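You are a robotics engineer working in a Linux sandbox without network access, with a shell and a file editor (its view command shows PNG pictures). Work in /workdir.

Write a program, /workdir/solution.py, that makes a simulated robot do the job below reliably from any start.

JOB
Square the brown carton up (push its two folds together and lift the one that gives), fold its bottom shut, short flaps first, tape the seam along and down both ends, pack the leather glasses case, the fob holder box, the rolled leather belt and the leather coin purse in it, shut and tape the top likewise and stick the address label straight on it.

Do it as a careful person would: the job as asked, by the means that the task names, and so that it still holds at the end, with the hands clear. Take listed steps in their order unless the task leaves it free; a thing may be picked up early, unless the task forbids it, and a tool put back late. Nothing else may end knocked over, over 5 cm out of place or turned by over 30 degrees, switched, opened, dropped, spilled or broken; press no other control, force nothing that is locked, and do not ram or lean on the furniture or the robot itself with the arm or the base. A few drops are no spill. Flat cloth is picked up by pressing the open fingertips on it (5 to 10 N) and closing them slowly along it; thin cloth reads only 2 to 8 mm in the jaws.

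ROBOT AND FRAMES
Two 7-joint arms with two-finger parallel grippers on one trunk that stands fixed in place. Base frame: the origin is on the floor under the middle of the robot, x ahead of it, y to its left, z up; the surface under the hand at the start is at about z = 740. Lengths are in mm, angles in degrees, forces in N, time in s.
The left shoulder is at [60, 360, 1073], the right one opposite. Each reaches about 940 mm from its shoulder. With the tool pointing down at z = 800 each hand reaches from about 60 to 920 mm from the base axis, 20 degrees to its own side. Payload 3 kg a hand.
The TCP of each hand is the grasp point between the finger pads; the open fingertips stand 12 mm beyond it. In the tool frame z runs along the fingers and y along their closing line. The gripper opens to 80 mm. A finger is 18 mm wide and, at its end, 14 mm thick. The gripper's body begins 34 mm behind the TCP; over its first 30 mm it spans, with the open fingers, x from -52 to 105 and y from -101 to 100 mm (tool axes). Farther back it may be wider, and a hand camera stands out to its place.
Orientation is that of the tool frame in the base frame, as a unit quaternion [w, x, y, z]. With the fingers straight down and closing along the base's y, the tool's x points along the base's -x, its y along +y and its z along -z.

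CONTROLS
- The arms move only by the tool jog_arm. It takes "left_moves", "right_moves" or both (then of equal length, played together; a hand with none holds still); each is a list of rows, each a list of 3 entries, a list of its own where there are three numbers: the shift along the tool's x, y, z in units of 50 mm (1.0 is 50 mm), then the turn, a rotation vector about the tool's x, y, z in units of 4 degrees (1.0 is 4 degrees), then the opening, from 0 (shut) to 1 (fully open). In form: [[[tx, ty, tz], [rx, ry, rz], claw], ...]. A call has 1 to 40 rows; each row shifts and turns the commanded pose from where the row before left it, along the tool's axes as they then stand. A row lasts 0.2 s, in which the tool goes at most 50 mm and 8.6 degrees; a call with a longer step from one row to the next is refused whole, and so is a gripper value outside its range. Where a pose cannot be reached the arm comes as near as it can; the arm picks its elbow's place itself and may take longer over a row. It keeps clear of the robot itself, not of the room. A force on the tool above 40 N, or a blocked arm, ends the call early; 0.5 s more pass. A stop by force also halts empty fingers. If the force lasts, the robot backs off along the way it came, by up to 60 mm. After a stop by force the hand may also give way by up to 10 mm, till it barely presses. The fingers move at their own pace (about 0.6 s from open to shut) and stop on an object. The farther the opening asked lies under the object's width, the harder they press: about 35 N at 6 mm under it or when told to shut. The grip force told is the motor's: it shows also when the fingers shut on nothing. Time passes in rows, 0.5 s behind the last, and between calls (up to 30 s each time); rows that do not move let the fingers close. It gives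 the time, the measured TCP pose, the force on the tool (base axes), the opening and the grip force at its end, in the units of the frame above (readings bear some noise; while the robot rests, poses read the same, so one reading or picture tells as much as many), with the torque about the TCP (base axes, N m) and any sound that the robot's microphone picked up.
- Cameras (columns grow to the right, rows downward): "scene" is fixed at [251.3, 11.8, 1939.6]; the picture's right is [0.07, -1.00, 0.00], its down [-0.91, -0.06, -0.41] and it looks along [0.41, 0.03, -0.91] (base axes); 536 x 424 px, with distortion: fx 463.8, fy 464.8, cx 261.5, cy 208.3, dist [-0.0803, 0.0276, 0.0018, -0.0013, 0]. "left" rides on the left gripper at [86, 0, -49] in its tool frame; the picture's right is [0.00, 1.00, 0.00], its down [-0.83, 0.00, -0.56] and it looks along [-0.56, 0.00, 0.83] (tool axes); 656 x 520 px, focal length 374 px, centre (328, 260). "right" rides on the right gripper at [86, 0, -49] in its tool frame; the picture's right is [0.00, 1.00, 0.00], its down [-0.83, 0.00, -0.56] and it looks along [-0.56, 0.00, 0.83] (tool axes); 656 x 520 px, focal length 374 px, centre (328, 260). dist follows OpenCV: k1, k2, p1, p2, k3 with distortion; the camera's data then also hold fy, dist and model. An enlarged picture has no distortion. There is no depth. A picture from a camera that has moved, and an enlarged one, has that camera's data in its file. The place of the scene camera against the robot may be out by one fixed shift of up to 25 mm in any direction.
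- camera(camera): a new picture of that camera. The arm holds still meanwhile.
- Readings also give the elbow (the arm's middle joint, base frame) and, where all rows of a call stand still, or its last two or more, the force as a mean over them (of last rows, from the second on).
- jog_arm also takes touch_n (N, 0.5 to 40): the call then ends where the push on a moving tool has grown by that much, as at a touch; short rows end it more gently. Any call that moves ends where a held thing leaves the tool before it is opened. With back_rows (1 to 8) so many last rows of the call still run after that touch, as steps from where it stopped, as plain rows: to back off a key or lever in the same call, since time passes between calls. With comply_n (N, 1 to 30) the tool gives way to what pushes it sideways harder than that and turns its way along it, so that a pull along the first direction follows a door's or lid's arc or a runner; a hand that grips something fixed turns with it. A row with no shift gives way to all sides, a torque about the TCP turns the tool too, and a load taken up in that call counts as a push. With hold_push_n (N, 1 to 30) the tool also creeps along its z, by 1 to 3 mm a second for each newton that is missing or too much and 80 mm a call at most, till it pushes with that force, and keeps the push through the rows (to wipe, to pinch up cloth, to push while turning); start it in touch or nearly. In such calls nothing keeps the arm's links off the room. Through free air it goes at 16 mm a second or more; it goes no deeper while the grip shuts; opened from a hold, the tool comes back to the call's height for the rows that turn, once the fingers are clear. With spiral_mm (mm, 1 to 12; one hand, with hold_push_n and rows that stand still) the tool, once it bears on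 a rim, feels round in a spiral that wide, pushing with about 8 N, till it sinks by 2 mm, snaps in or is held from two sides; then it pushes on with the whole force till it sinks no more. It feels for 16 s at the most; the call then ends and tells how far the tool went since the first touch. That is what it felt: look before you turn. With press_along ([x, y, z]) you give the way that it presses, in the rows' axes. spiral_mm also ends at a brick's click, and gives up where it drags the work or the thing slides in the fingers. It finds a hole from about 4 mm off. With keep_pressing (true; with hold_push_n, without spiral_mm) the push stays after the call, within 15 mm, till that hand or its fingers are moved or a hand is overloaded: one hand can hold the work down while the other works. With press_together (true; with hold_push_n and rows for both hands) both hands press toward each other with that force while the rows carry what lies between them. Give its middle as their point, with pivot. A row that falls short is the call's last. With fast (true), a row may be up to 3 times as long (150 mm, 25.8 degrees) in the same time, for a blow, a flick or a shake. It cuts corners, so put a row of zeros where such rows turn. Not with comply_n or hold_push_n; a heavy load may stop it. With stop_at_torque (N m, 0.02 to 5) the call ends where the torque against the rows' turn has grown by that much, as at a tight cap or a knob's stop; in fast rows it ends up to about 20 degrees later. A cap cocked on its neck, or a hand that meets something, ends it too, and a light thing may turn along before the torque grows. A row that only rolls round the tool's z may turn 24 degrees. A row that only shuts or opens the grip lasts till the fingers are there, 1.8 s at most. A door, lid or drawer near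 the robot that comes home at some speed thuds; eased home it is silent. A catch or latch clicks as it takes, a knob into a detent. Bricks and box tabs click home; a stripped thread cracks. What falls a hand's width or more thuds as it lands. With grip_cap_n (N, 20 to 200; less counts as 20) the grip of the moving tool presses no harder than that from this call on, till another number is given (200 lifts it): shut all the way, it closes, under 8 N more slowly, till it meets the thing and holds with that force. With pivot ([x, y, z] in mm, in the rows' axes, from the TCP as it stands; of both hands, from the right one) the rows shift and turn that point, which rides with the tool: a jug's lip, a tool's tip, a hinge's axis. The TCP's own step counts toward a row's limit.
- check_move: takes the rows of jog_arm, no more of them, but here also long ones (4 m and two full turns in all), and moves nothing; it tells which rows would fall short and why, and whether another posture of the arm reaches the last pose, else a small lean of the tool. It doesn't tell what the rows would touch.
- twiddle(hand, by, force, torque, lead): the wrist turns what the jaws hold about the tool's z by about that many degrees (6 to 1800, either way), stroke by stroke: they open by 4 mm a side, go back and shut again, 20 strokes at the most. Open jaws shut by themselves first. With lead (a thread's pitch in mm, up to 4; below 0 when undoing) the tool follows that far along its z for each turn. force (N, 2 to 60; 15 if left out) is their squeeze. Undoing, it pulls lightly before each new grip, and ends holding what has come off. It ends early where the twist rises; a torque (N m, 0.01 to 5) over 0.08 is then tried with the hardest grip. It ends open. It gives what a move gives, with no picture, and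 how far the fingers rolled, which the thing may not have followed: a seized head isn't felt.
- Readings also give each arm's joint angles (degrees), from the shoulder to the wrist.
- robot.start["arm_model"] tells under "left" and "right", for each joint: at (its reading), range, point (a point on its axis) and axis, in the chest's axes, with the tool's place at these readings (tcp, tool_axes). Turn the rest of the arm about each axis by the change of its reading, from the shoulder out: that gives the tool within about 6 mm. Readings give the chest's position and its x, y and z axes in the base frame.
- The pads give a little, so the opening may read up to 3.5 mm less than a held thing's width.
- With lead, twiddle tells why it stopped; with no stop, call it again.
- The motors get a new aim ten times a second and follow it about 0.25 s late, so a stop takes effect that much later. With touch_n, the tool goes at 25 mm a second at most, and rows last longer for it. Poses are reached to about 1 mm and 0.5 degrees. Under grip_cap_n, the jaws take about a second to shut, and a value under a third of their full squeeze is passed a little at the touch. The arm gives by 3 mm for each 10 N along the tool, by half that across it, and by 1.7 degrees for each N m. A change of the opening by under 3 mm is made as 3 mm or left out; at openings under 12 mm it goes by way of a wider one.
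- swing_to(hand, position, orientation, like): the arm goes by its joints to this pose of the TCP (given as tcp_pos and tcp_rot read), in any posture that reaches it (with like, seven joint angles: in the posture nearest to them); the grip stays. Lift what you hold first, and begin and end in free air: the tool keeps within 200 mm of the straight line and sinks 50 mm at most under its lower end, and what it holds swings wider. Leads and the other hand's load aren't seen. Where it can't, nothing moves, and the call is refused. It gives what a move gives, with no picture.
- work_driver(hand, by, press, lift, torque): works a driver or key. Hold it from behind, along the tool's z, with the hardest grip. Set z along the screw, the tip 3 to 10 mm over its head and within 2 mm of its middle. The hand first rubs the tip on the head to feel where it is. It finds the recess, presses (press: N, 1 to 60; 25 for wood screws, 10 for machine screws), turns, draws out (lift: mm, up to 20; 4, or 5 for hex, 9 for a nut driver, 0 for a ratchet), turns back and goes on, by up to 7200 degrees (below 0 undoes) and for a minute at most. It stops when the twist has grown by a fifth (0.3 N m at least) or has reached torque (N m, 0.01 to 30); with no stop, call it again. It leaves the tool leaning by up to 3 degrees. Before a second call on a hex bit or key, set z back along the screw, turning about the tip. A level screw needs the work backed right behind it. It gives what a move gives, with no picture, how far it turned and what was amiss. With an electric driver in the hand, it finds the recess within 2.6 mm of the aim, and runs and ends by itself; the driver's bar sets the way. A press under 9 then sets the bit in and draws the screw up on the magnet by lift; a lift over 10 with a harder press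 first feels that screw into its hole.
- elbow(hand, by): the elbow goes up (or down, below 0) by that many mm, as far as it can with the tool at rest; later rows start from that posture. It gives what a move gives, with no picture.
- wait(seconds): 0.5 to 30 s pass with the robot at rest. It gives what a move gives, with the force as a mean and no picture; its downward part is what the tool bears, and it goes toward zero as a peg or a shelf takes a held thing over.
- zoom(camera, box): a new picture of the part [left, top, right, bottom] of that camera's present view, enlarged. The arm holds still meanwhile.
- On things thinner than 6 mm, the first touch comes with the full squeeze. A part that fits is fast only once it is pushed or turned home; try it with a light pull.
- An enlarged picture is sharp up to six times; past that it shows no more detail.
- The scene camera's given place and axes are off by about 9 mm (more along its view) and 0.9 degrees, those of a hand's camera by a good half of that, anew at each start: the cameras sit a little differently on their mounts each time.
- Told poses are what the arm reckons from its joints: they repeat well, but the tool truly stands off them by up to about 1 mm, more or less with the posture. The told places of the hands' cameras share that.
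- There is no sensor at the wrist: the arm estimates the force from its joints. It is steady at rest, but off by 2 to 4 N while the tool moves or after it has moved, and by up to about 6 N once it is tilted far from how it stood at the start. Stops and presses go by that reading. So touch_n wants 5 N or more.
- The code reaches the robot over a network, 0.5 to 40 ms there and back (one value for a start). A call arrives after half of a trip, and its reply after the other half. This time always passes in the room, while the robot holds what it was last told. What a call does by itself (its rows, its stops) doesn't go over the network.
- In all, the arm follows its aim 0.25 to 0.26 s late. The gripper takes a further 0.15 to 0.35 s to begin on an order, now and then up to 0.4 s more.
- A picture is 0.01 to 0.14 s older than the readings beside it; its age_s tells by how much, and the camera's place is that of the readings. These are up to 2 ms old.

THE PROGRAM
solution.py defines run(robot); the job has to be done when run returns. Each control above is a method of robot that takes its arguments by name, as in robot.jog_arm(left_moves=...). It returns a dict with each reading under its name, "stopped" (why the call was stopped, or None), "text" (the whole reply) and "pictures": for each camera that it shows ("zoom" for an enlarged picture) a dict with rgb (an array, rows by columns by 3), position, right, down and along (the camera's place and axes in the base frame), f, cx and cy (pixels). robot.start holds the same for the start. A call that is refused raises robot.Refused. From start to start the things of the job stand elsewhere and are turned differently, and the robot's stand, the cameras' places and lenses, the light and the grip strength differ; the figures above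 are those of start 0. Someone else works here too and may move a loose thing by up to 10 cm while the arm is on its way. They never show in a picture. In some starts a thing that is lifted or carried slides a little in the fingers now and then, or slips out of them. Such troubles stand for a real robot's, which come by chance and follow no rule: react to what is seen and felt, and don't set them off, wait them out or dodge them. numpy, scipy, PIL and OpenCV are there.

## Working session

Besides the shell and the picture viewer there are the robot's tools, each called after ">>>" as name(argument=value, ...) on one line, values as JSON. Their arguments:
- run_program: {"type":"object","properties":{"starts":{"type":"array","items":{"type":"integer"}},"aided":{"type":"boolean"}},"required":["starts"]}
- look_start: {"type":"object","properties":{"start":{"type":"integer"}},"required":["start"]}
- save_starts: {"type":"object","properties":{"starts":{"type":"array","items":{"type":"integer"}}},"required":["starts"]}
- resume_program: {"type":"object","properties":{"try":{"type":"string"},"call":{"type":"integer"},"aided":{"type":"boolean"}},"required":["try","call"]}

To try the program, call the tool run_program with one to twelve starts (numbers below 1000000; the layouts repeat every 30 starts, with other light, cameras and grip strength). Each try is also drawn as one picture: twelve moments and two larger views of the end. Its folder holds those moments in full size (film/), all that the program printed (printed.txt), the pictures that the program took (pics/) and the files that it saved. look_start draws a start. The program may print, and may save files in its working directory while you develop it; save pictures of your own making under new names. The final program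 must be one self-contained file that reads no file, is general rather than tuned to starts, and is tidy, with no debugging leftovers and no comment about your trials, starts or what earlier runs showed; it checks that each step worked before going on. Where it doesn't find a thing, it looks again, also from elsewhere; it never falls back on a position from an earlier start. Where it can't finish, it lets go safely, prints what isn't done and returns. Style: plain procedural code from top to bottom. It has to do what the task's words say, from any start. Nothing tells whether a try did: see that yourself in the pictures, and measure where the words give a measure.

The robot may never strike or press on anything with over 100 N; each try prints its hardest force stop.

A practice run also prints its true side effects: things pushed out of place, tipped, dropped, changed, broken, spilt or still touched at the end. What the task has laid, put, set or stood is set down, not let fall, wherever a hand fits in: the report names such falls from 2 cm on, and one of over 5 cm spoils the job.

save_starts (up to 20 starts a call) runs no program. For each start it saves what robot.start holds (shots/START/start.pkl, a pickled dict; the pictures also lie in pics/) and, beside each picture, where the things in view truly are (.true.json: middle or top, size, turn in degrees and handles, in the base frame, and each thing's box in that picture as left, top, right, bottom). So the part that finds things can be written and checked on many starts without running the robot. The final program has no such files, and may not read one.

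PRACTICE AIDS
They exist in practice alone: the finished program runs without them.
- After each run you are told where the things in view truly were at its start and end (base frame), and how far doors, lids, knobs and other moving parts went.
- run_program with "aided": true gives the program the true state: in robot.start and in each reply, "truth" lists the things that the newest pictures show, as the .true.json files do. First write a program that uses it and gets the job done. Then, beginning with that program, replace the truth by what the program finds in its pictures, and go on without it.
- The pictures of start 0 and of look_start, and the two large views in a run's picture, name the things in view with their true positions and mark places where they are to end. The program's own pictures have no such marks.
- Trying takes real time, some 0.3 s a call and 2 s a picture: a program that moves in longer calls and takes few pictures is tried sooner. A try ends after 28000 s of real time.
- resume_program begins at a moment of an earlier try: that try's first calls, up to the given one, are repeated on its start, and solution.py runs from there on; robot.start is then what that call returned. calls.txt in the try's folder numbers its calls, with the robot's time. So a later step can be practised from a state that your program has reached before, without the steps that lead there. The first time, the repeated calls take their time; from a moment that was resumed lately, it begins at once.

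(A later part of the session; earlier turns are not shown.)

```bash
cd /workdir; ls; ls src dev tmp | head -120; wc -l src/*.py
```

```text
__pycache__
dev
pics
runs
shots
solution.py
src
start0
tmp
dev:
b.sh
e1.py
e10.py
e11.py
e12.py
e13.py
e14.py
e15.py
e16.py
e17.py
e18.py
e19.py
e2.py
e3.py
e4.py
e4b.py
e5.py
e6.py
e7.py
e8.py
e9.py
e9b.py
geo.py
kin.py
lib.py
mk.sh
off.py
paper.py
show.py
tp.py
x1.py
x2.py
x3.py
x4.py

src:
1_base.py
2_cameras.py
3_shapes.py
4_vision.py
5_erect.py
6_shut.py
hook.py

tmp:
c1.py
c2.py
c3.py
g69.png
g73.png
g75.png
g80.png
k1.py
k2.py
k3.py
k4.py
k5.py
k6.py
m.png
m1.png
m2.png
mont.py
ov.py
v1.py
v2.py
v3.py
  174 src/1_base.py
  102 src/2_cameras.py
   96 src/3_shapes.py
  114 src/4_vision.py
  238 src/5_erect.py
  175 src/6_shut.py
  148 src/hook.py
 1047 total
```

```bash
cd /workdir; cat src/1_base.py src/2_cameras.py src/3_shapes.py
```

```text
"""Erects a flat carton, packs it, tapes it shut and labels it.

Lengths are in mm and angles in degrees, all in the base frame. A pose is a pair
(position, rotation matrix); a waypoint may add the gripper's opening as a third entry.
"""
from itertools import combinations
from types import SimpleNamespace

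import cv2
import numpy as np
from scipy.optimize import least_squares, minimize
from scipy.spatial.transform import Rotation

LEFT, RIGHT = 'left', 'right'
SIDE = {LEFT: 1, RIGHT: -1}
X, Y, Z = np.eye(3)
TABLE = 740.0
TIP = 12.0                  # fingertips beyond the TCP

bot = SimpleNamespace(robot=None, reading=None, aim={}, claw={}, fix={}, green={}, heard='')


class Failed(Exception):
    """A step did not work."""


# ---------------------------------------------------------------- geometry

def vec(*values):
    return np.array(values, float)


def unit(v):
    return v / np.linalg.norm(v, axis=-1, keepdims=True)


def sin(angle):
    return np.sin(np.radians(angle))


def cos(angle):
    return np.cos(np.radians(angle))


def wrap(angle, period=360):
    return (angle + period / 2) % period - period / 2


def heading(angle):
    return vec(cos(angle), sin(angle), 0)


def bearing(v):
    return np.degrees(np.arctan2(v[1], v[0]))


def turn(axis, angle):
    return Rotation.from_rotvec(axis * angle, degrees=True).as_matrix()


def turn_between(a, b):
    """Rotation vector from orientation a to b, in a's axes."""
    return Rotation.from_matrix(a.T @ b).as_rotvec(degrees=True)


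def tool(along, closing):
    """Orientation with the fingers pointing along one way and closing along another."""
    z = unit(along)
    y = unit(closing - z * (closing @ z))
    return np.column_stack([np.cross(y, z), y, z])


def down(yaw=0):
    """Fingers straight down, the hand camera looking toward the heading yaw."""
    return tool(-Z, heading(yaw + 90))


def by_tip(point, rotation, x=0, y=0):
    """Pose that brings the point (x, y) of the fingertips' plane to a place."""
    return point - rotation @ vec(x, y, TIP), rotation


# ---------------------------------------------------------------- motion

def command(name, **arguments):
    try:
        reply = getattr(bot.robot, name)(**arguments)
    except bot.robot.Refused as refusal:
        raise Failed(f'{name} was refused: {refusal}')
    if 'left_tcp_pos' in reply:
        bot.reading = reply
    bot.heard += ''.join(line for line in reply['text'].splitlines() if 'heard' in line)
    return reply


def pose(hand):
    w, x, y, z = bot.reading[hand + '_tcp_rot']
    return vec(*bot.reading[hand + '_tcp_pos']), Rotation.from_quat([x, y, z, w]).as_matrix()


def force(hand):
    return vec(*bot.reading[hand + '_wrist_force'])


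def opening(hand):
    return bot.reading[hand + '_opening']


def plan_rows(paths, step, sweep):
    """Rows that take each hand through its waypoints in step, and where each hand ends."""
    now = {hand: (*bot.aim[hand], bot.claw[hand]) for hand in paths}
    rows = {hand: [] for hand in paths}
    for k in range(max(map(len, paths.values()))):
        legs = {}
        for hand, path in paths.items():
            place, rotation, claw = now[hand]
            goal = path[min(k, len(path) - 1)]
            now[hand] = goal[0], goal[1], goal[2] if len(goal) > 2 else claw
            legs[hand] = goal[0] - place, rotation, turn_between(rotation, goal[1])
        count = int(np.ceil(max(max(np.linalg.norm(way) / step, np.linalg.norm(spin) / sweep, 0.5)
                                for way, _, spin in legs.values())))
        for hand, (way, rotation, spin) in legs.items():
            for i in range(count):
                axes = rotation @ turn(spin, i / count)
                rows[hand].append([list(axes.T @ way / count / 50), list(spin / count / 4),
                                   float(now[hand][2])])
    return rows, now


def move(step=45, sweep=8, rest=0, **paths):
    """Take the named hands through a waypoint, or a list of them, at step mm and sweep degrees a row."""
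    paths = {hand: path if isinstance(path, list) else [path] for hand, path in paths.items()}
    rows, ends = plan_rows(paths, step, sweep)
    for hand in paths:
        rows[hand] += [[[0, 0, 0], [0, 0, 0], float(ends[hand][2])]] * rest
        bot.claw[hand] = ends[hand][2]
    for first in range(0, max(map(len, rows.values())), 40):
        reply = command('jog_arm', **{hand + '_moves': rows[hand][first:first + 40] for hand in paths})
        if reply['stopped'] or 'out of reach' in reply['text']:
            for hand in paths:
                bot.aim[hand] = pose(hand)
            raise Failed(reply['stopped'] or 'a pose was out of reach')
    for hand in paths:
        bot.aim[hand] = ends[hand][:2]


def go(hand, path, **pace):
    move(**{hand: path}, **pace)


def shifted(hand, way):
    return bot.aim[hand][0] + way, bot.aim[hand][1]


def grip(hand, claw):
    go(hand, (*bot.aim[hand], claw), rest=2)


def swing(hand, goal, joints):
    """Go through free air to a pose, in the arm posture nearest to the given joint angles."""
    x, y, z, w = Rotation.from_matrix(goal[1]).as_quat().tolist()
    reply = command('swing_to', hand=hand, position=goal[0].tolist(), orientation=[w, x, y, z],
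                    like=[float(angle) for angle in joints])
    bot.aim[hand] = pose(hand) if reply['stopped'] else goal[:2]
    if reply['stopped']:
        raise Failed(reply['stopped'])


def ready(hand, yaw=0, place=(480, 420, 1050)):
    """Swing a hand to its own side, fingers down, in the plain elbow-up posture."""
    place = vec(*place) * vec(1, SIDE[hand], 1)
    swing(hand, (place, down(yaw)), [0, -10, 0, 135, 0, 55, SIDE[hand] * yaw])


# ---------------------------------------------------------------- cameras

def corrected(picture, fix):
    """The picture with its camera's place and axes set right by a shift and a turn in its mount."""
    mount = picture.mount
    return SimpleNamespace(**{**vars(picture), 'place': picture.told_place + mount @ fix[:3],
                              'axes': turn(mount @ fix[3:], 1) @ picture.told_axes})


def take(hand):
    """A picture of a hand's camera; it knows which of its parts the hands hide."""
    data = command('camera', camera=hand)['pictures'][hand]
    picture = SimpleNamespace(
        camera=hand, rgb=np.asarray(data['rgb'], np.uint8), f=data['f'], centre=vec(data['cx'], data['cy']),
        told_place=vec(*data['position']), mount=pose(hand)[1],
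        told_axes=np.column_stack([unit(vec(*data[axis])) for axis in ('right', 'down', 'along')]),
        hands=[solid for other in SIDE for solid in hand_shape(other)[3 if other == hand else 0:]])
    return corrected(picture, bot.fix[hand])


def look_pose(target, yaw, distance, lean=0):
    """Pose from which a hand camera, facing the heading yaw, has a point well clear of the fingers."""
    rotation = turn(heading(yaw - 90), lean) @ down(yaw)
    return target - rotation @ (vec(86, 0, -49) + distance * vec(-0.46, 0, 0.89)), rotation


def project(picture, points):
    seen = (points - picture.place) @ picture.axes
    return picture.centre + picture.f * seen[..., :2] / np.maximum(seen[..., 2:], 1)


def rays(picture, pixels):
    flat = (pixels - picture.centre) / picture.f
    return unit(np.concatenate([flat, np.ones_like(flat[..., :1])], -1) @ picture.axes.T)


def features(picture):
    grey = cv2.cvtColor(picture.rgb, cv2.COLOR_RGB2GRAY)
    grey = cv2.normalize(cv2.GaussianBlur(grey, (0, 0), 0.7), None, 0, 255, cv2.NORM_MINMAX)
    points, marks = cv2.SIFT_create(1500, contrastThreshold=0.015, enable_precise_upscale=True
                                    ).detectAndCompute(grey, None)
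    return np.array([point.pt for point in points]), marks


def ray_gaps(a, b, pixels_a, pixels_b):
    """How far the rays of matched pixels miss each other (in pixels), and where they come closest."""
    u, v, base = rays(a, pixels_a), rays(b, pixels_b), b.place - a.place
    normal = np.cross(u, v)
    size = np.linalg.norm(normal, axis=1) + 1e-9
    range_a = np.sum(np.cross(base, v) * normal, 1) / size ** 2
    range_b = np.sum(np.cross(base, u) * normal, 1) / size ** 2
    gaps = normal @ base / size / np.hypot(range_a / a.f, range_b / b.f)
    return gaps, a.place + u * range_a[:, None]


def fit_cameras(pictures):
    """Find the hand cameras' mounting errors, so that the rays of features seen twice meet."""
    found, pairs = [features(picture) for picture in pictures], []
    for i, j in combinations(range(len(pictures)), 2):
        if np.linalg.norm(pictures[i].place - pictures[j].place) < 60:
            continue
        matches = [best for best, second in cv2.BFMatcher().knnMatch(found[i][1], found[j][1], k=2)
                   if best.distance < 0.75 * second.distance]
        if len(matches) < 5:
            continue
        a, b = found[i][0][[m.queryIdx for m in matches]], found[j][0][[m.trainIdx for m in matches]]
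        gaps, points = ray_gaps(pictures[i], pictures[j], a, b)
        keep = (abs(gaps) < 35) & (abs(points - vec(800, 0, 850)) < vec(400, 650, 220)).all(1)
        if keep.sum() >= 5:
            pairs.append((i, j, a[keep], b[keep]))
    spread = np.repeat([5, 0.5, 5, 0.5], 3)

    def misses(fixes):
        fix = dict(zip(SIDE, fixes.reshape(2, 6)))
        views = [corrected(picture, fix[picture.camera]) for picture in pictures]
        return np.concatenate([ray_gaps(views[i], views[j], a, b)[0] for i, j, a, b in pairs]
                              + [0.5 * fixes / spread])

    fixes = np.zeros(12)
    for scale in (10, 3, 1):
        fixes = least_squares(misses, fixes, loss='cauchy', f_scale=scale, x_scale=spread, max_nfev=25).x
    bot.fix = dict(zip(SIDE, fixes.reshape(2, 6)))
    return np.sum(abs(misses(fixes)) < 1)


def calibrate_cameras():
    """Look at the table's things from several sides with each hand."""
    pictures = []
    for hand, side in SIDE.items():
        ready(hand)
    for hand, side in SIDE.items():
        for x, y, z, yaw, lean in ((660, 370, 980, 0, 0), (700, 370, 1000, 0, -25), (720, 420, 980, -75, 0),
                                   (720, 120, 1000, -20, 10), (700, 60, 1020, 10, -15), (720, 260, 980, 65, 0)):
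            rotation = turn(heading(side * yaw - 90), lean) @ down(side * yaw)
            go(hand, (vec(x, side * y, z), rotation), rest=1)
            pictures.append(take(hand))
        ready(hand)
    if fit_cameras(pictures) < 100:
        raise Failed('the cameras could not be matched to each other')
    return [corrected(picture, bot.fix[picture.camera]) for picture in pictures]


# ---------------------------------------------------------------- shapes
# A shape is a list of convex solids, each given by its corners.

LONG, WIDE, FLAP, CARD = 200.0, 140.0, 70.0, 3.5    # the carton's walls, flaps and thickness
LONG_HINGE, SHORT_HINGE = 48.0, 44.0                # the flaps' hinges from the walls' middle
BOTTOM_UP, UPRIGHT = TABLE + LONG_HINGE + FLAP, TABLE + CARD + LONG_HINGE   # height of the walls' middle
CORNERS = np.array([[i, j, k] for i in (-1, 1) for j in (-1, 1) for k in (0, 1)], float)


def block(length, width, low, high, x=0, y=0):
    return CORNERS * vec(length / 2, width / 2, high - low) + vec(x, y, low)


def drum(radius, low, high, x=0, y=0):
    return np.array([heading(angle) * radius + vec(x, y, z) for angle in range(0, 360, 20) for z in (low, high)])


def placed(shape, x, y, yaw):
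    rotation = turn(Z, yaw).T
    return [solid @ rotation + vec(x, y, 0) for solid in shape]


def tube(angle, upper, lower):
    """The carton about its middle, axis up and long walls along x, its walls meeting at an angle.

    upper and lower are each end's flaps (right, far, left, near), in degrees folded inward."""
    across = heading(angle)
    sides = [(-across * WIDE / 2, X, LONG), (X * LONG / 2, across, WIDE),
             (across * WIDE / 2, -X, LONG), (-X * LONG / 2, -across, WIDE)]
    shape = []
    for k, (middle, along, size) in enumerate(sides):
        out, hinge = vec(along[1], -along[0], 0), SHORT_HINGE if k % 2 else LONG_HINGE
        shape.append(middle - hinge * Z + CORNERS @ [along * size / 2, out * CARD / 2, 2 * hinge * Z]
                     + out * CARD / 2)
        for way, fold in (Z, upper[k]), (-Z, lower[k]):
            reach, face = way * cos(fold) - out * sin(fold), out * cos(fold) + way * sin(fold)
            shape.append(middle + way * hinge + face * CARD / 2
                         + CORNERS @ [along * (size / 2 - 2), face * CARD / 2, reach * FLAP])
    return shape


def standing(level, x, y, yaw, angle, *flaps):
    """The carton on end: bottom up on its open top flaps, or upright on its shut bottom."""
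    shape = tube(angle, flaps, [0 if level == BOTTOM_UP else 90] * 4)
    return placed([solid + level * Z for solid in shape], x, y, yaw)


def lying(x, y, yaw, angle):
    """The carton on the long wall with its middle at (x, y), axis toward yaw, opened to the right."""
    axes = np.array([-Y, Z, -X])
    middle = heading(angle) * WIDE / 2 @ axes + (TABLE + CARD) * Z
    return placed([solid @ axes + middle for solid in tube(angle, [0] * 4, [0] * 4)], x, y, yaw)


def rounded(length, width, height):
    return [np.vstack([block(length - 14, width, 4, height - 4), block(length, width - 14, 4, height - 4),
                       block(length - 14, width - 14, 0, height)])]


BOARD_TOP = TABLE + 6
LABEL_TOP = TABLE + 75
HUB = vec(38.5, 7.5, 29)        # the gun's hub and roller, from its middle
ROLLER = vec(142, -51, 0)
GUN_LEVEL = TABLE + 29


def thing(name, colour, shape, level, top, size=None, period=180):
    return SimpleNamespace(name=name, colour=colour, shape=shape, level=level, top=top, size=size,
                           period=period, at=None)


BOARD = thing('order board', 'not green', [block(290, 200, 0, 6)], TABLE, 6)
GUN = thing('tape gun', 'red', [drum(37, 28, 29, *HUB[:2]), block(132, 22, -14, 14, -87, -18)],
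            GUN_LEVEL, 22, period=360)
LABEL = thing('address label', 'white', [block(114, 76, 0, 0)], LABEL_TOP, 0)
CASE = thing('glasses case', 'red', rounded(145, 52, 30), BOARD_TOP, 24, (145, 52, 30))
FOB_BOX = thing('fob holder box', 'blue', [block(88, 55, 0, 34)], BOARD_TOP, 26, (88, 55, 34))
BELT = thing('belt', 'dark brown', [drum(28, 0, 28)], BOARD_TOP, 22, (58, 58, 28), period=10)
PURSE = thing('coin purse', 'tan', rounded(78, 54, 22), BOARD_TOP, 16, (78, 54, 22))


def shape_at(item, x, y, yaw):
    return placed([solid + item.level * Z for solid in item.shape], x, y, yaw)


def hand_shape(hand):
    """A hand with its fingers and wrist, a little oversize, where it is now."""
    place, rotation = pose(hand)
    half = opening(hand) / 2
    parts = [block(70, 215, -110, -30), block(50, 40, -90, -40, 88), drum(55, -260, -100)]
    for side in 1, -1:
        parts += [np.vstack([block(24, 20, 0, 15, 0, side * (half + 7)),
                             block(28, 32, -34, -15, 0, side * (half + 15))])]
    return [solid @ rotation.T + place for solid in parts]
```

```bash
cd /workdir; cat src/4_vision.py src/5_erect.py
```

```text
# ---------------------------------------------------------------- finding things

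def cover(picture, shape):
    """The pixels that a shape covers."""
    mask = np.zeros(picture.rgb.shape[:2], np.uint8)
    for solid in shape:
        pixels = np.clip(project(picture, solid), -4000, 4000)
        cv2.fillConvexPoly(mask, cv2.convexHull(np.int32(pixels * 16)), 1, shift=4)
    return mask


def tints(picture):
    """Each pixel's redness, blueness and lightness (log ratios) against the green table's."""
    logs = np.log(cv2.GaussianBlur(picture.rgb.astype(np.float32), (0, 0), 1.0) + 4)
    red, blue, light = logs[..., 0] - logs[..., 1], logs[..., 2] - logs[..., 1], logs[..., 1]
    green = (red + blue < -0.2) & (red < 0.02) & (blue < 0) & (light > 3.6)
    if green.mean() > 0.1 or picture.camera not in bot.green:
        bot.green[picture.camera] = [np.median(layer[green]) for layer in (red, blue, light)]
    return [layer - table for layer, table in zip((red, blue, light), bot.green[picture.camera])]


def evidence(picture, colour, hidden=()):
    """How much each pixel speaks for (up to 1) or against (down to -1) a colour; 0 where it is hidden."""
    red, blue, light = tints(picture)
    if colour == 'brown':
        grey = np.clip((red - 0.08) / 0.06, 0, 1)
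        score = np.clip((red - blue - 0.31) / 0.12, 0.6 * grey - 1, 1)
        score[(red > 0.8) | (red + blue < -0.15)] = -0.4
    elif colour == 'not green':
        score = (np.maximum(red, blue) - 0.17) / 0.08
    elif colour == 'red':
        score = np.minimum(red - 0.7, red + blue - 0.45) / 0.12
    elif colour == 'blue':
        score = np.minimum(blue - red - 0.05, blue - 0.15) / 0.1
    elif colour == 'dark brown':
        score = np.minimum(np.minimum(red + blue - 0.34, 0.75 - red), red - blue + 0.1) / 0.06
    elif colour == 'white':
        score = np.minimum(light - 0.1, 2 * (0.35 - red + blue)) / 0.15
    else:
        tan = cv2.GaussianBlur(red + 0.35 * blue, (0, 0), 1.5)
        wood = (red - blue > 0.35) & (red < 0.6) & (cover(picture, shape_at(BOARD, *BOARD.at)) > 0)
        tan -= np.median(tan[wood]) if wood.sum() > 500 else 0.26
        score = np.minimum(np.minimum(tan - 0.032, 0.13 - tan) / 0.02, (light + 0.25) / 0.1)
    return np.float32(np.clip(score, -1, 1) * (1 - cover(picture, [*picture.hands, *hidden])))


def agreement(views, shape):
    """The evidence inside a shape's outlines, less that just outside them; near 2 for a perfect match."""
    inside, outside = [], []
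    for picture, score in views:
        mask = cover(picture, shape)
        rim = cv2.dilate(mask, np.ones((13, 13))) - mask
        core = cv2.erode(mask, np.ones((13, 13)))
        inside.append(score[(mask > core) & (score != 0)])
        outside.append(score[(rim > 0) & (score != 0)])
    inside, outside = np.concatenate(inside), np.concatenate(outside)
    return inside.mean() - outside.mean() if min(len(inside), len(outside)) > 200 else 0.0


def mismatch(views, shape):
    """The evidence against a shape, summed over the pixels that it covers."""
    masks = [cover(picture, shape) for picture, _ in views]
    return -sum(cv2.mean(score, mask)[0] * cv2.countNonZero(mask) for (_, score), mask in zip(views, masks))


def refine(views, model, values, steps):
    """Adjust the values that have a step, till the model's shape covers the most evidence."""
    values, steps = vec(*values), vec(*steps)
    free = np.eye(len(values))[steps > 0] * steps

    def cost(change):
        return mismatch(views, model(*(values + change @ free)))

    best = np.zeros(len(free))
    for size in 1, -0.4, 0.15:
        simplex = best + np.vstack([0 * best, size * np.eye(len(best))])
        best = minimize(cost, best, method='Nelder-Mead', options={
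            'initial_simplex': simplex, 'xatol': 0.02, 'fatol': 1e9, 'maxfev': 80 * len(best)}).x
    return values + best @ free


def search(views, model, level, yaws, region):
    """The place and yaw in a region (x from, to, y from, to) at which a model's plan fits best."""
    cell, reach = 3.0, 75
    xs, ys = (np.arange(low, high + cell, cell) for low, high in (region[:2], region[2:]))
    grid = np.stack(np.meshgrid(xs[0] + cell * np.arange(-reach, len(xs) + reach),
                                ys[0] + cell * np.arange(-reach, len(ys) + reach), [level]), -1)[:, :, 0]
    plan = sum(cv2.remap(cv2.blur(score, (3, 3)), np.float32(project(picture, grid)), None, cv2.INTER_LINEAR)
               for picture, score in views)
    best = -np.inf, None
    for yaw in yaws:
        mask = np.zeros((2 * reach + 1,) * 2, np.uint8)
        for solid in model(0, 0, yaw):
            cv2.fillConvexPoly(mask, cv2.convexHull(np.int32(np.round(solid[:, :2] / cell) + reach)), 1)
        rim = cv2.dilate(mask, np.ones((7, 7))) - mask
        scores = cv2.matchTemplate(plan, np.float32(mask / mask.sum() - 0.6 * rim / rim.sum()), cv2.TM_CCORR)
        _, top, _, (i, j) = cv2.minMaxLoc(scores)
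        if top > best[0]:
            best = top, (xs[i], ys[j], yaw)
    return best[1]


def locate(item, pictures, region, hidden=()):
    """A thing's place and yaw from pictures, and how well its shape agrees with them."""
    views = [(picture, evidence(picture, item.colour, hidden)) for picture in pictures]

    def model(x, y, yaw):
        return shape_at(item, x, y, yaw)

    rough = search(views, model, item.level + item.top, range(-90, item.period - 90, 10), region)
    x, y, yaw = refine(views, model, rough, (5, 5, 5 * (item.period > 10)))
    return vec(x, y, wrap(yaw, item.period)), agreement(views, model(x, y, yaw))


# ---------------------------------------------------------------- looking at the carton

WORKPLACE = vec(648, -35, 0)        # where the carton stands, seam along x, while it is shut and taped
CLEAR = 1060                        # hands at this height pass over everything


def withdraw():
    """Lift both hands clear of the work, then take each to its own side and open it."""
    paths = {}
    for hand, side in SIDE.items():
        (x, y, z), rotation = bot.aim[hand]
        z = max(z, CLEAR)
        paths[hand] = [(vec(x, y, z), rotation), (vec(min(x, 660), side * max(side * y, 240), z), rotation, 1)]
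    move(**paths)


def carton_views(target, yaw=65):
    """Both hands look at the carton from their own sides."""
    withdraw()
    for hand, side in SIDE.items():
        swing(hand, look_pose(target, -side * yaw, 420), [20, 10, 0, 100, 0, 70, 20 - yaw])
    hidden = placed([block(296, 206, TABLE, TABLE + 40)], *BOARD.at)
    hidden += placed([drum(58, TABLE, TABLE + 60, *HUB[:2]), block(310, 60, TABLE, TABLE + 55, 0, -30)], *GUN.at)
    return [(picture, evidence(picture, 'brown', hidden)) for picture in map(take, SIDE)]


def find_lying(angle):
    """Place, yaw and opening angle of the carton where it lies."""
    for target, yaw in (vec(680, 0, 790), 65), (vec(700, 0, 830), 35):
        views = carton_views(target, yaw)
        fits = []
        for guess in {2, angle}:
            rough = search(views, lambda *at: lying(*at, guess), TABLE + WIDE * sin(guess) * 0.6 + 8,
                           range(-60, 61, 10), (540, 900, -100, 260))
            values = refine(views, lying, (*rough, guess), (8, 8, 4, 3))
            fits.append((agreement(views, lying(*values)), values))
        bot.quality, values = max(fits, key=lambda fit: fit[0])
        if bot.quality > 1.0:
            return values
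    raise Failed('the lying carton was not found')


def find_standing(level, guess):
    """Place, yaw, wall angle and upper flaps of the standing carton, starting from a guess at them."""
    def model(*values):
        return standing(level, *values)

    for yaw in 65, 35:
        views = carton_views(vec(*guess[:2], level), yaw)
        for ways in [(0, 0)], [(x, y) for x in (-70, 0, 70) for y in (-70, 0, 70)]:
            fits = []
            for way in ways:
                values = vec(guess[0] + way[0], guess[1] + way[1], *guess[2:])
                values = refine(views, model, values, (20, 20, 10, 8, 0, 0, 0, 0))
                fits.append((agreement(views, model(*values)), values))
            values = max(fits, key=lambda fit: fit[0])[1]
            for flap in np.eye(8)[[4, 6, 5, 7]]:
                values = min((values + flap * (fold - values @ flap) for fold in (values @ flap, -60, -30, 0, 30, 60, 90)),
                             key=lambda other: round(mismatch(views, model(*other)) / 150))
            values = refine(views, model, values, (4, 4, 2, 2, 8, 8, 8, 8))
            values[4:] = np.minimum(values[4:], 90)
            bot.quality = agreement(views, model(*values))
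            if bot.quality > 1.1:
                values[2] = wrap(values[2], 180)
                return values
    raise Failed('the standing carton was not found')


# ---------------------------------------------------------------- squaring the carton up

def slide_flat(at, goal):
    """Press a fingertip of each hand on the flat carton and take it to a goal (x, y, yaw)."""
    def fingers(part, height):
        x, y, yaw = at + (goal - at) * part
        return {hand: (*by_tip(vec(x, y, TABLE + height + thick) + across * heading(yaw + 90),
                               down(-SIDE[hand] * 90)), 0)
                for hand, across, thick in ((LEFT, 82, 8), (RIGHT, -105, 12))}

    move(**fingers(0, 60))
    move(**fingers(0, -5), step=12, rest=1)
    move(**in_step(fingers(part, -5) for part in np.linspace(0.2, 1, 5)), step=12)
    move(**fingers(1, 60), step=20)


def in_step(moments):
    """Each hand's list of waypoints from a series of moments that name both hands."""
    moments = list(moments)
    return {hand: [moment[hand] for moment in moments] for hand in moments[0]}


def push_folds(x, y, yaw):
    """Push the flat carton's folds together and lift the right one, so that the tube opens."""
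    ahead, left = heading(yaw), heading(yaw + 90)

    def fingers(angle, slide, press, lift=0):
        fixed = vec(x, y, TABLE + lift) - 12 * ahead + (LONG / 2 - slide) * left
        giving = fixed - (LONG + WIDE * cos(angle)) * left + (4.6 + WIDE * sin(angle)) * Z
        lean = np.interp(angle, [55, 78], [8, 18])
        return {LEFT: (*by_tip(fixed - press * left + (1.7 + 18 * sin(lean)) * Z,
                               turn(ahead, -lean) @ down(yaw - 90), x=-9), 0),
                RIGHT: (*by_tip(giving + press * left, turn(ahead, 8) @ down(yaw + 90), x=-9), 0)}

    move(**fingers(2, 0, -10, 40))
    move(**fingers(2, 0, -10), step=10)
    move(**in_step(fingers(angle, 0, 8) for angle in (2, 3, 5, 8)), step=3)
    move(**in_step(fingers(angle, np.interp(angle, [10, 60], [0, 125]), np.interp(angle, [12, 30], [4, 1]))
                   for angle in np.linspace(12, 78, 15)), step=6, sweep=2)
    move(**in_step(fingers(angle, np.interp(angle, [36, 60], [45, 125]), 0) for angle in range(72, 35, -6)), step=8)
    apart = {LEFT: shifted(LEFT, 8 * left), RIGHT: shifted(RIGHT, -35 * left)}
    move(**apart, step=6)


def open_carton():
    """Bring the flat carton between the board and the tape gun, and open it where it lies."""
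    goal = vec(612, min(shape_at(BOARD, *BOARD.at)[0][:, 1].min() - 36, 200) - LONG / 2, 0)
    angle = 2
    for _ in range(7):
        values = find_lying(angle)
        if values[3] > 16:
            return values
        if (abs(values[:3] - goal) > (10, 6, 3)).any():
            slide_flat(values[:3], goal)
        else:
            push_folds(*values[:3])
            angle = 32
    raise Failed('the carton did not open')


def stand_up(x, y, yaw, angle):
    """Pinch the upper bottom flap and tip the carton onto its far end. Gives where it should then be."""
    height = WIDE * sin(angle) + 1.5 * CARD
    hinge = vec(x, y, TABLE + height) - LONG_HINGE * heading(yaw) - WIDE / 2 * cos(angle) * heading(yaw + 90)
    goal = vec(WORKPLACE[0] + height / 2, 0, 0)

    def holding(tilt, part, lift, back=0):
        course = yaw * (1 - part)
        along = heading(course) * cos(tilt) - Z * sin(tilt)
        place = (hinge + (goal - hinge) * part) * vec(1, 1, 0)
        place[2] = TABLE + (2 * LONG_HINGE + FLAP) * sin(tilt) + height * cos(tilt) + lift
        return place - along * (FLAP - 15 + back), tool(along, np.cross(heading(course + 90), along))

    bend = 10
    bend_lift = hinge[2] - holding(bend, 0, 0)[0][2] + (FLAP - 15) * sin(bend)
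    ready(LEFT)
    swing(RIGHT, holding(bend, 0, bend_lift + 130, 70), [54, 27, -6, 137, -126, 63, 78])
    go(RIGHT, (*holding(bend, 0, bend_lift - 5, 50), 0.55))
    go(RIGHT, holding(bend, 0, bend_lift - 3), step=12)
    grip(RIGHT, 0)
    if not 1 < opening(RIGHT) < 8:
        raise Failed('the flap was missed')
    go(RIGHT, [holding(tilt, part, lift) for tilt, part, lift in
               ((12, 0, 8), (25, 0.1, 12), (40, 0.3, 12), (55, 0.5, 12), (70, 0.75, 12), (90, 1, 14))], step=15, sweep=4)
    go(RIGHT, holding(90, 1, -2), step=5, rest=2)
    grip(RIGHT, 0.4)
    go(RIGHT, shifted(RIGHT, 60 * Z), step=15)
    return vec(WORKPLACE[0], 0, -90, angle, 0, 0, 0, 0)


def squeeze_standing(x, y, yaw, angle, most):
    """Push the standing carton's two folds together till its walls meet at the angle most."""
    course = wrap(yaw + angle / 2 + 90, 180) - 90       # along the folds' bisector, to the right

    def fingers(now, part, gap, lift=0):
        middle = vec(x, y, 0) + (vec(WORKPLACE[0], 0, 0) - vec(x, y, 0)) * part + (BOTTOM_UP + 16 + lift) * Z
        way = course + (-90 - course) * part
        diagonal = LONG * heading(way - now / 2) + WIDE * heading(way + now / 2)
        moment = {}
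        for hand, side in SIDE.items():
            along = side * heading(way) * cos(10) - Z * sin(10)
            point = middle - side * (diagonal / 2 + (2 + gap) * heading(way))
            moment[hand] = (*by_tip(point, tool(along, np.cross(along, Z)), x=9), 0)
        return moment

    for hand in SIDE:
        ready(hand)
        swing(hand, fingers(angle, 0, 60, 170)[hand], SIDEWAYS)
    move(**fingers(angle, 0, 25))
    move(**fingers(angle, 0, 0), step=8)
    rest = max(angle, 0.6 * most)
    move(**in_step(fingers(now, min(1, (now - angle) / min(30, most - angle)), 0)
                   for now in np.linspace(angle, most, 16)[1:]), step=4, rest=3)
    move(**in_step(fingers(now, 1, 0) for now in np.linspace(most, rest - 12, 9)), step=6)
    move(**fingers(rest - 12, 1, 40), step=15)
    return vec(WORKPLACE[0], 0, -90 - rest / 2, rest, 0, 0, 0, 0)


SIDEWAYS = [5, 42, -5, 104, 88, 82, 33]


def align(values, level):
    """Pinch both long flaps and set the open carton square at the workplace, its seam along x."""
    goal = vec(*WORKPLACE, 90.5 if level == BOTTOM_UP else values[3], *values[4:])

    def pinch(at, height):
        x, y, yaw, angle = at[:4]
        offset = heading(yaw + angle) * WIDE / 2 + heading(yaw + 90) * CARD / 2 + heading(yaw) * 55
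        return {hand: (vec(x, y, level + LONG_HINGE + FLAP - 18 + height) + side * offset, down(yaw), 0.5)
                for hand, side in SIDE.items()}

    def shut(moment):
        return {hand: (*goal[:2], 0) for hand, goal in moment.items()}

    withdraw()
    move(**pinch(values, 70))
    move(**pinch(values, 0), step=15)
    move(**shut(pinch(values, 0)), rest=3)
    if not all(1 < opening(hand) < 8 for hand in SIDE):
        raise Failed('a flap was missed')
    move(**in_step([shut(pinch(values + (goal - values) * part, 3)) for part in np.linspace(0, 1, 9)]
                   + [shut(pinch(goal, -1))]), step=10, sweep=4, rest=1)
    move(**pinch(goal, -1), rest=2)
    move(**pinch(goal, 70), step=20)
    return goal


def square_carton(values):
    """Fold the standing tube beyond square, so that it springs back to square, and align it."""
    most = 135
    for _ in range(6):
        values = find_standing(BOTTOM_UP, values)
        if (abs(values[:4] - (*WORKPLACE, 90)) < (8, 10, 4, 2.5)).all():
            return values
        if values[3] < 87.5:
            values = squeeze_standing(*values[:4], most)
            most = 137
        else:
            values = align(values, BOTTOM_UP)
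    raise Failed('the carton did not stay square')


def survey():
    pictures = calibrate_cameras()
    for item, hand, region in (BOARD, LEFT, (600, 860, 200, 480)), (GUN, RIGHT, (560, 900, -480, -100)):
        item.at, quality = locate(item, [picture for picture in pictures if picture.camera == hand], region)
        if quality < 0.8:
            raise Failed(f'the {item.name} was not found')
```

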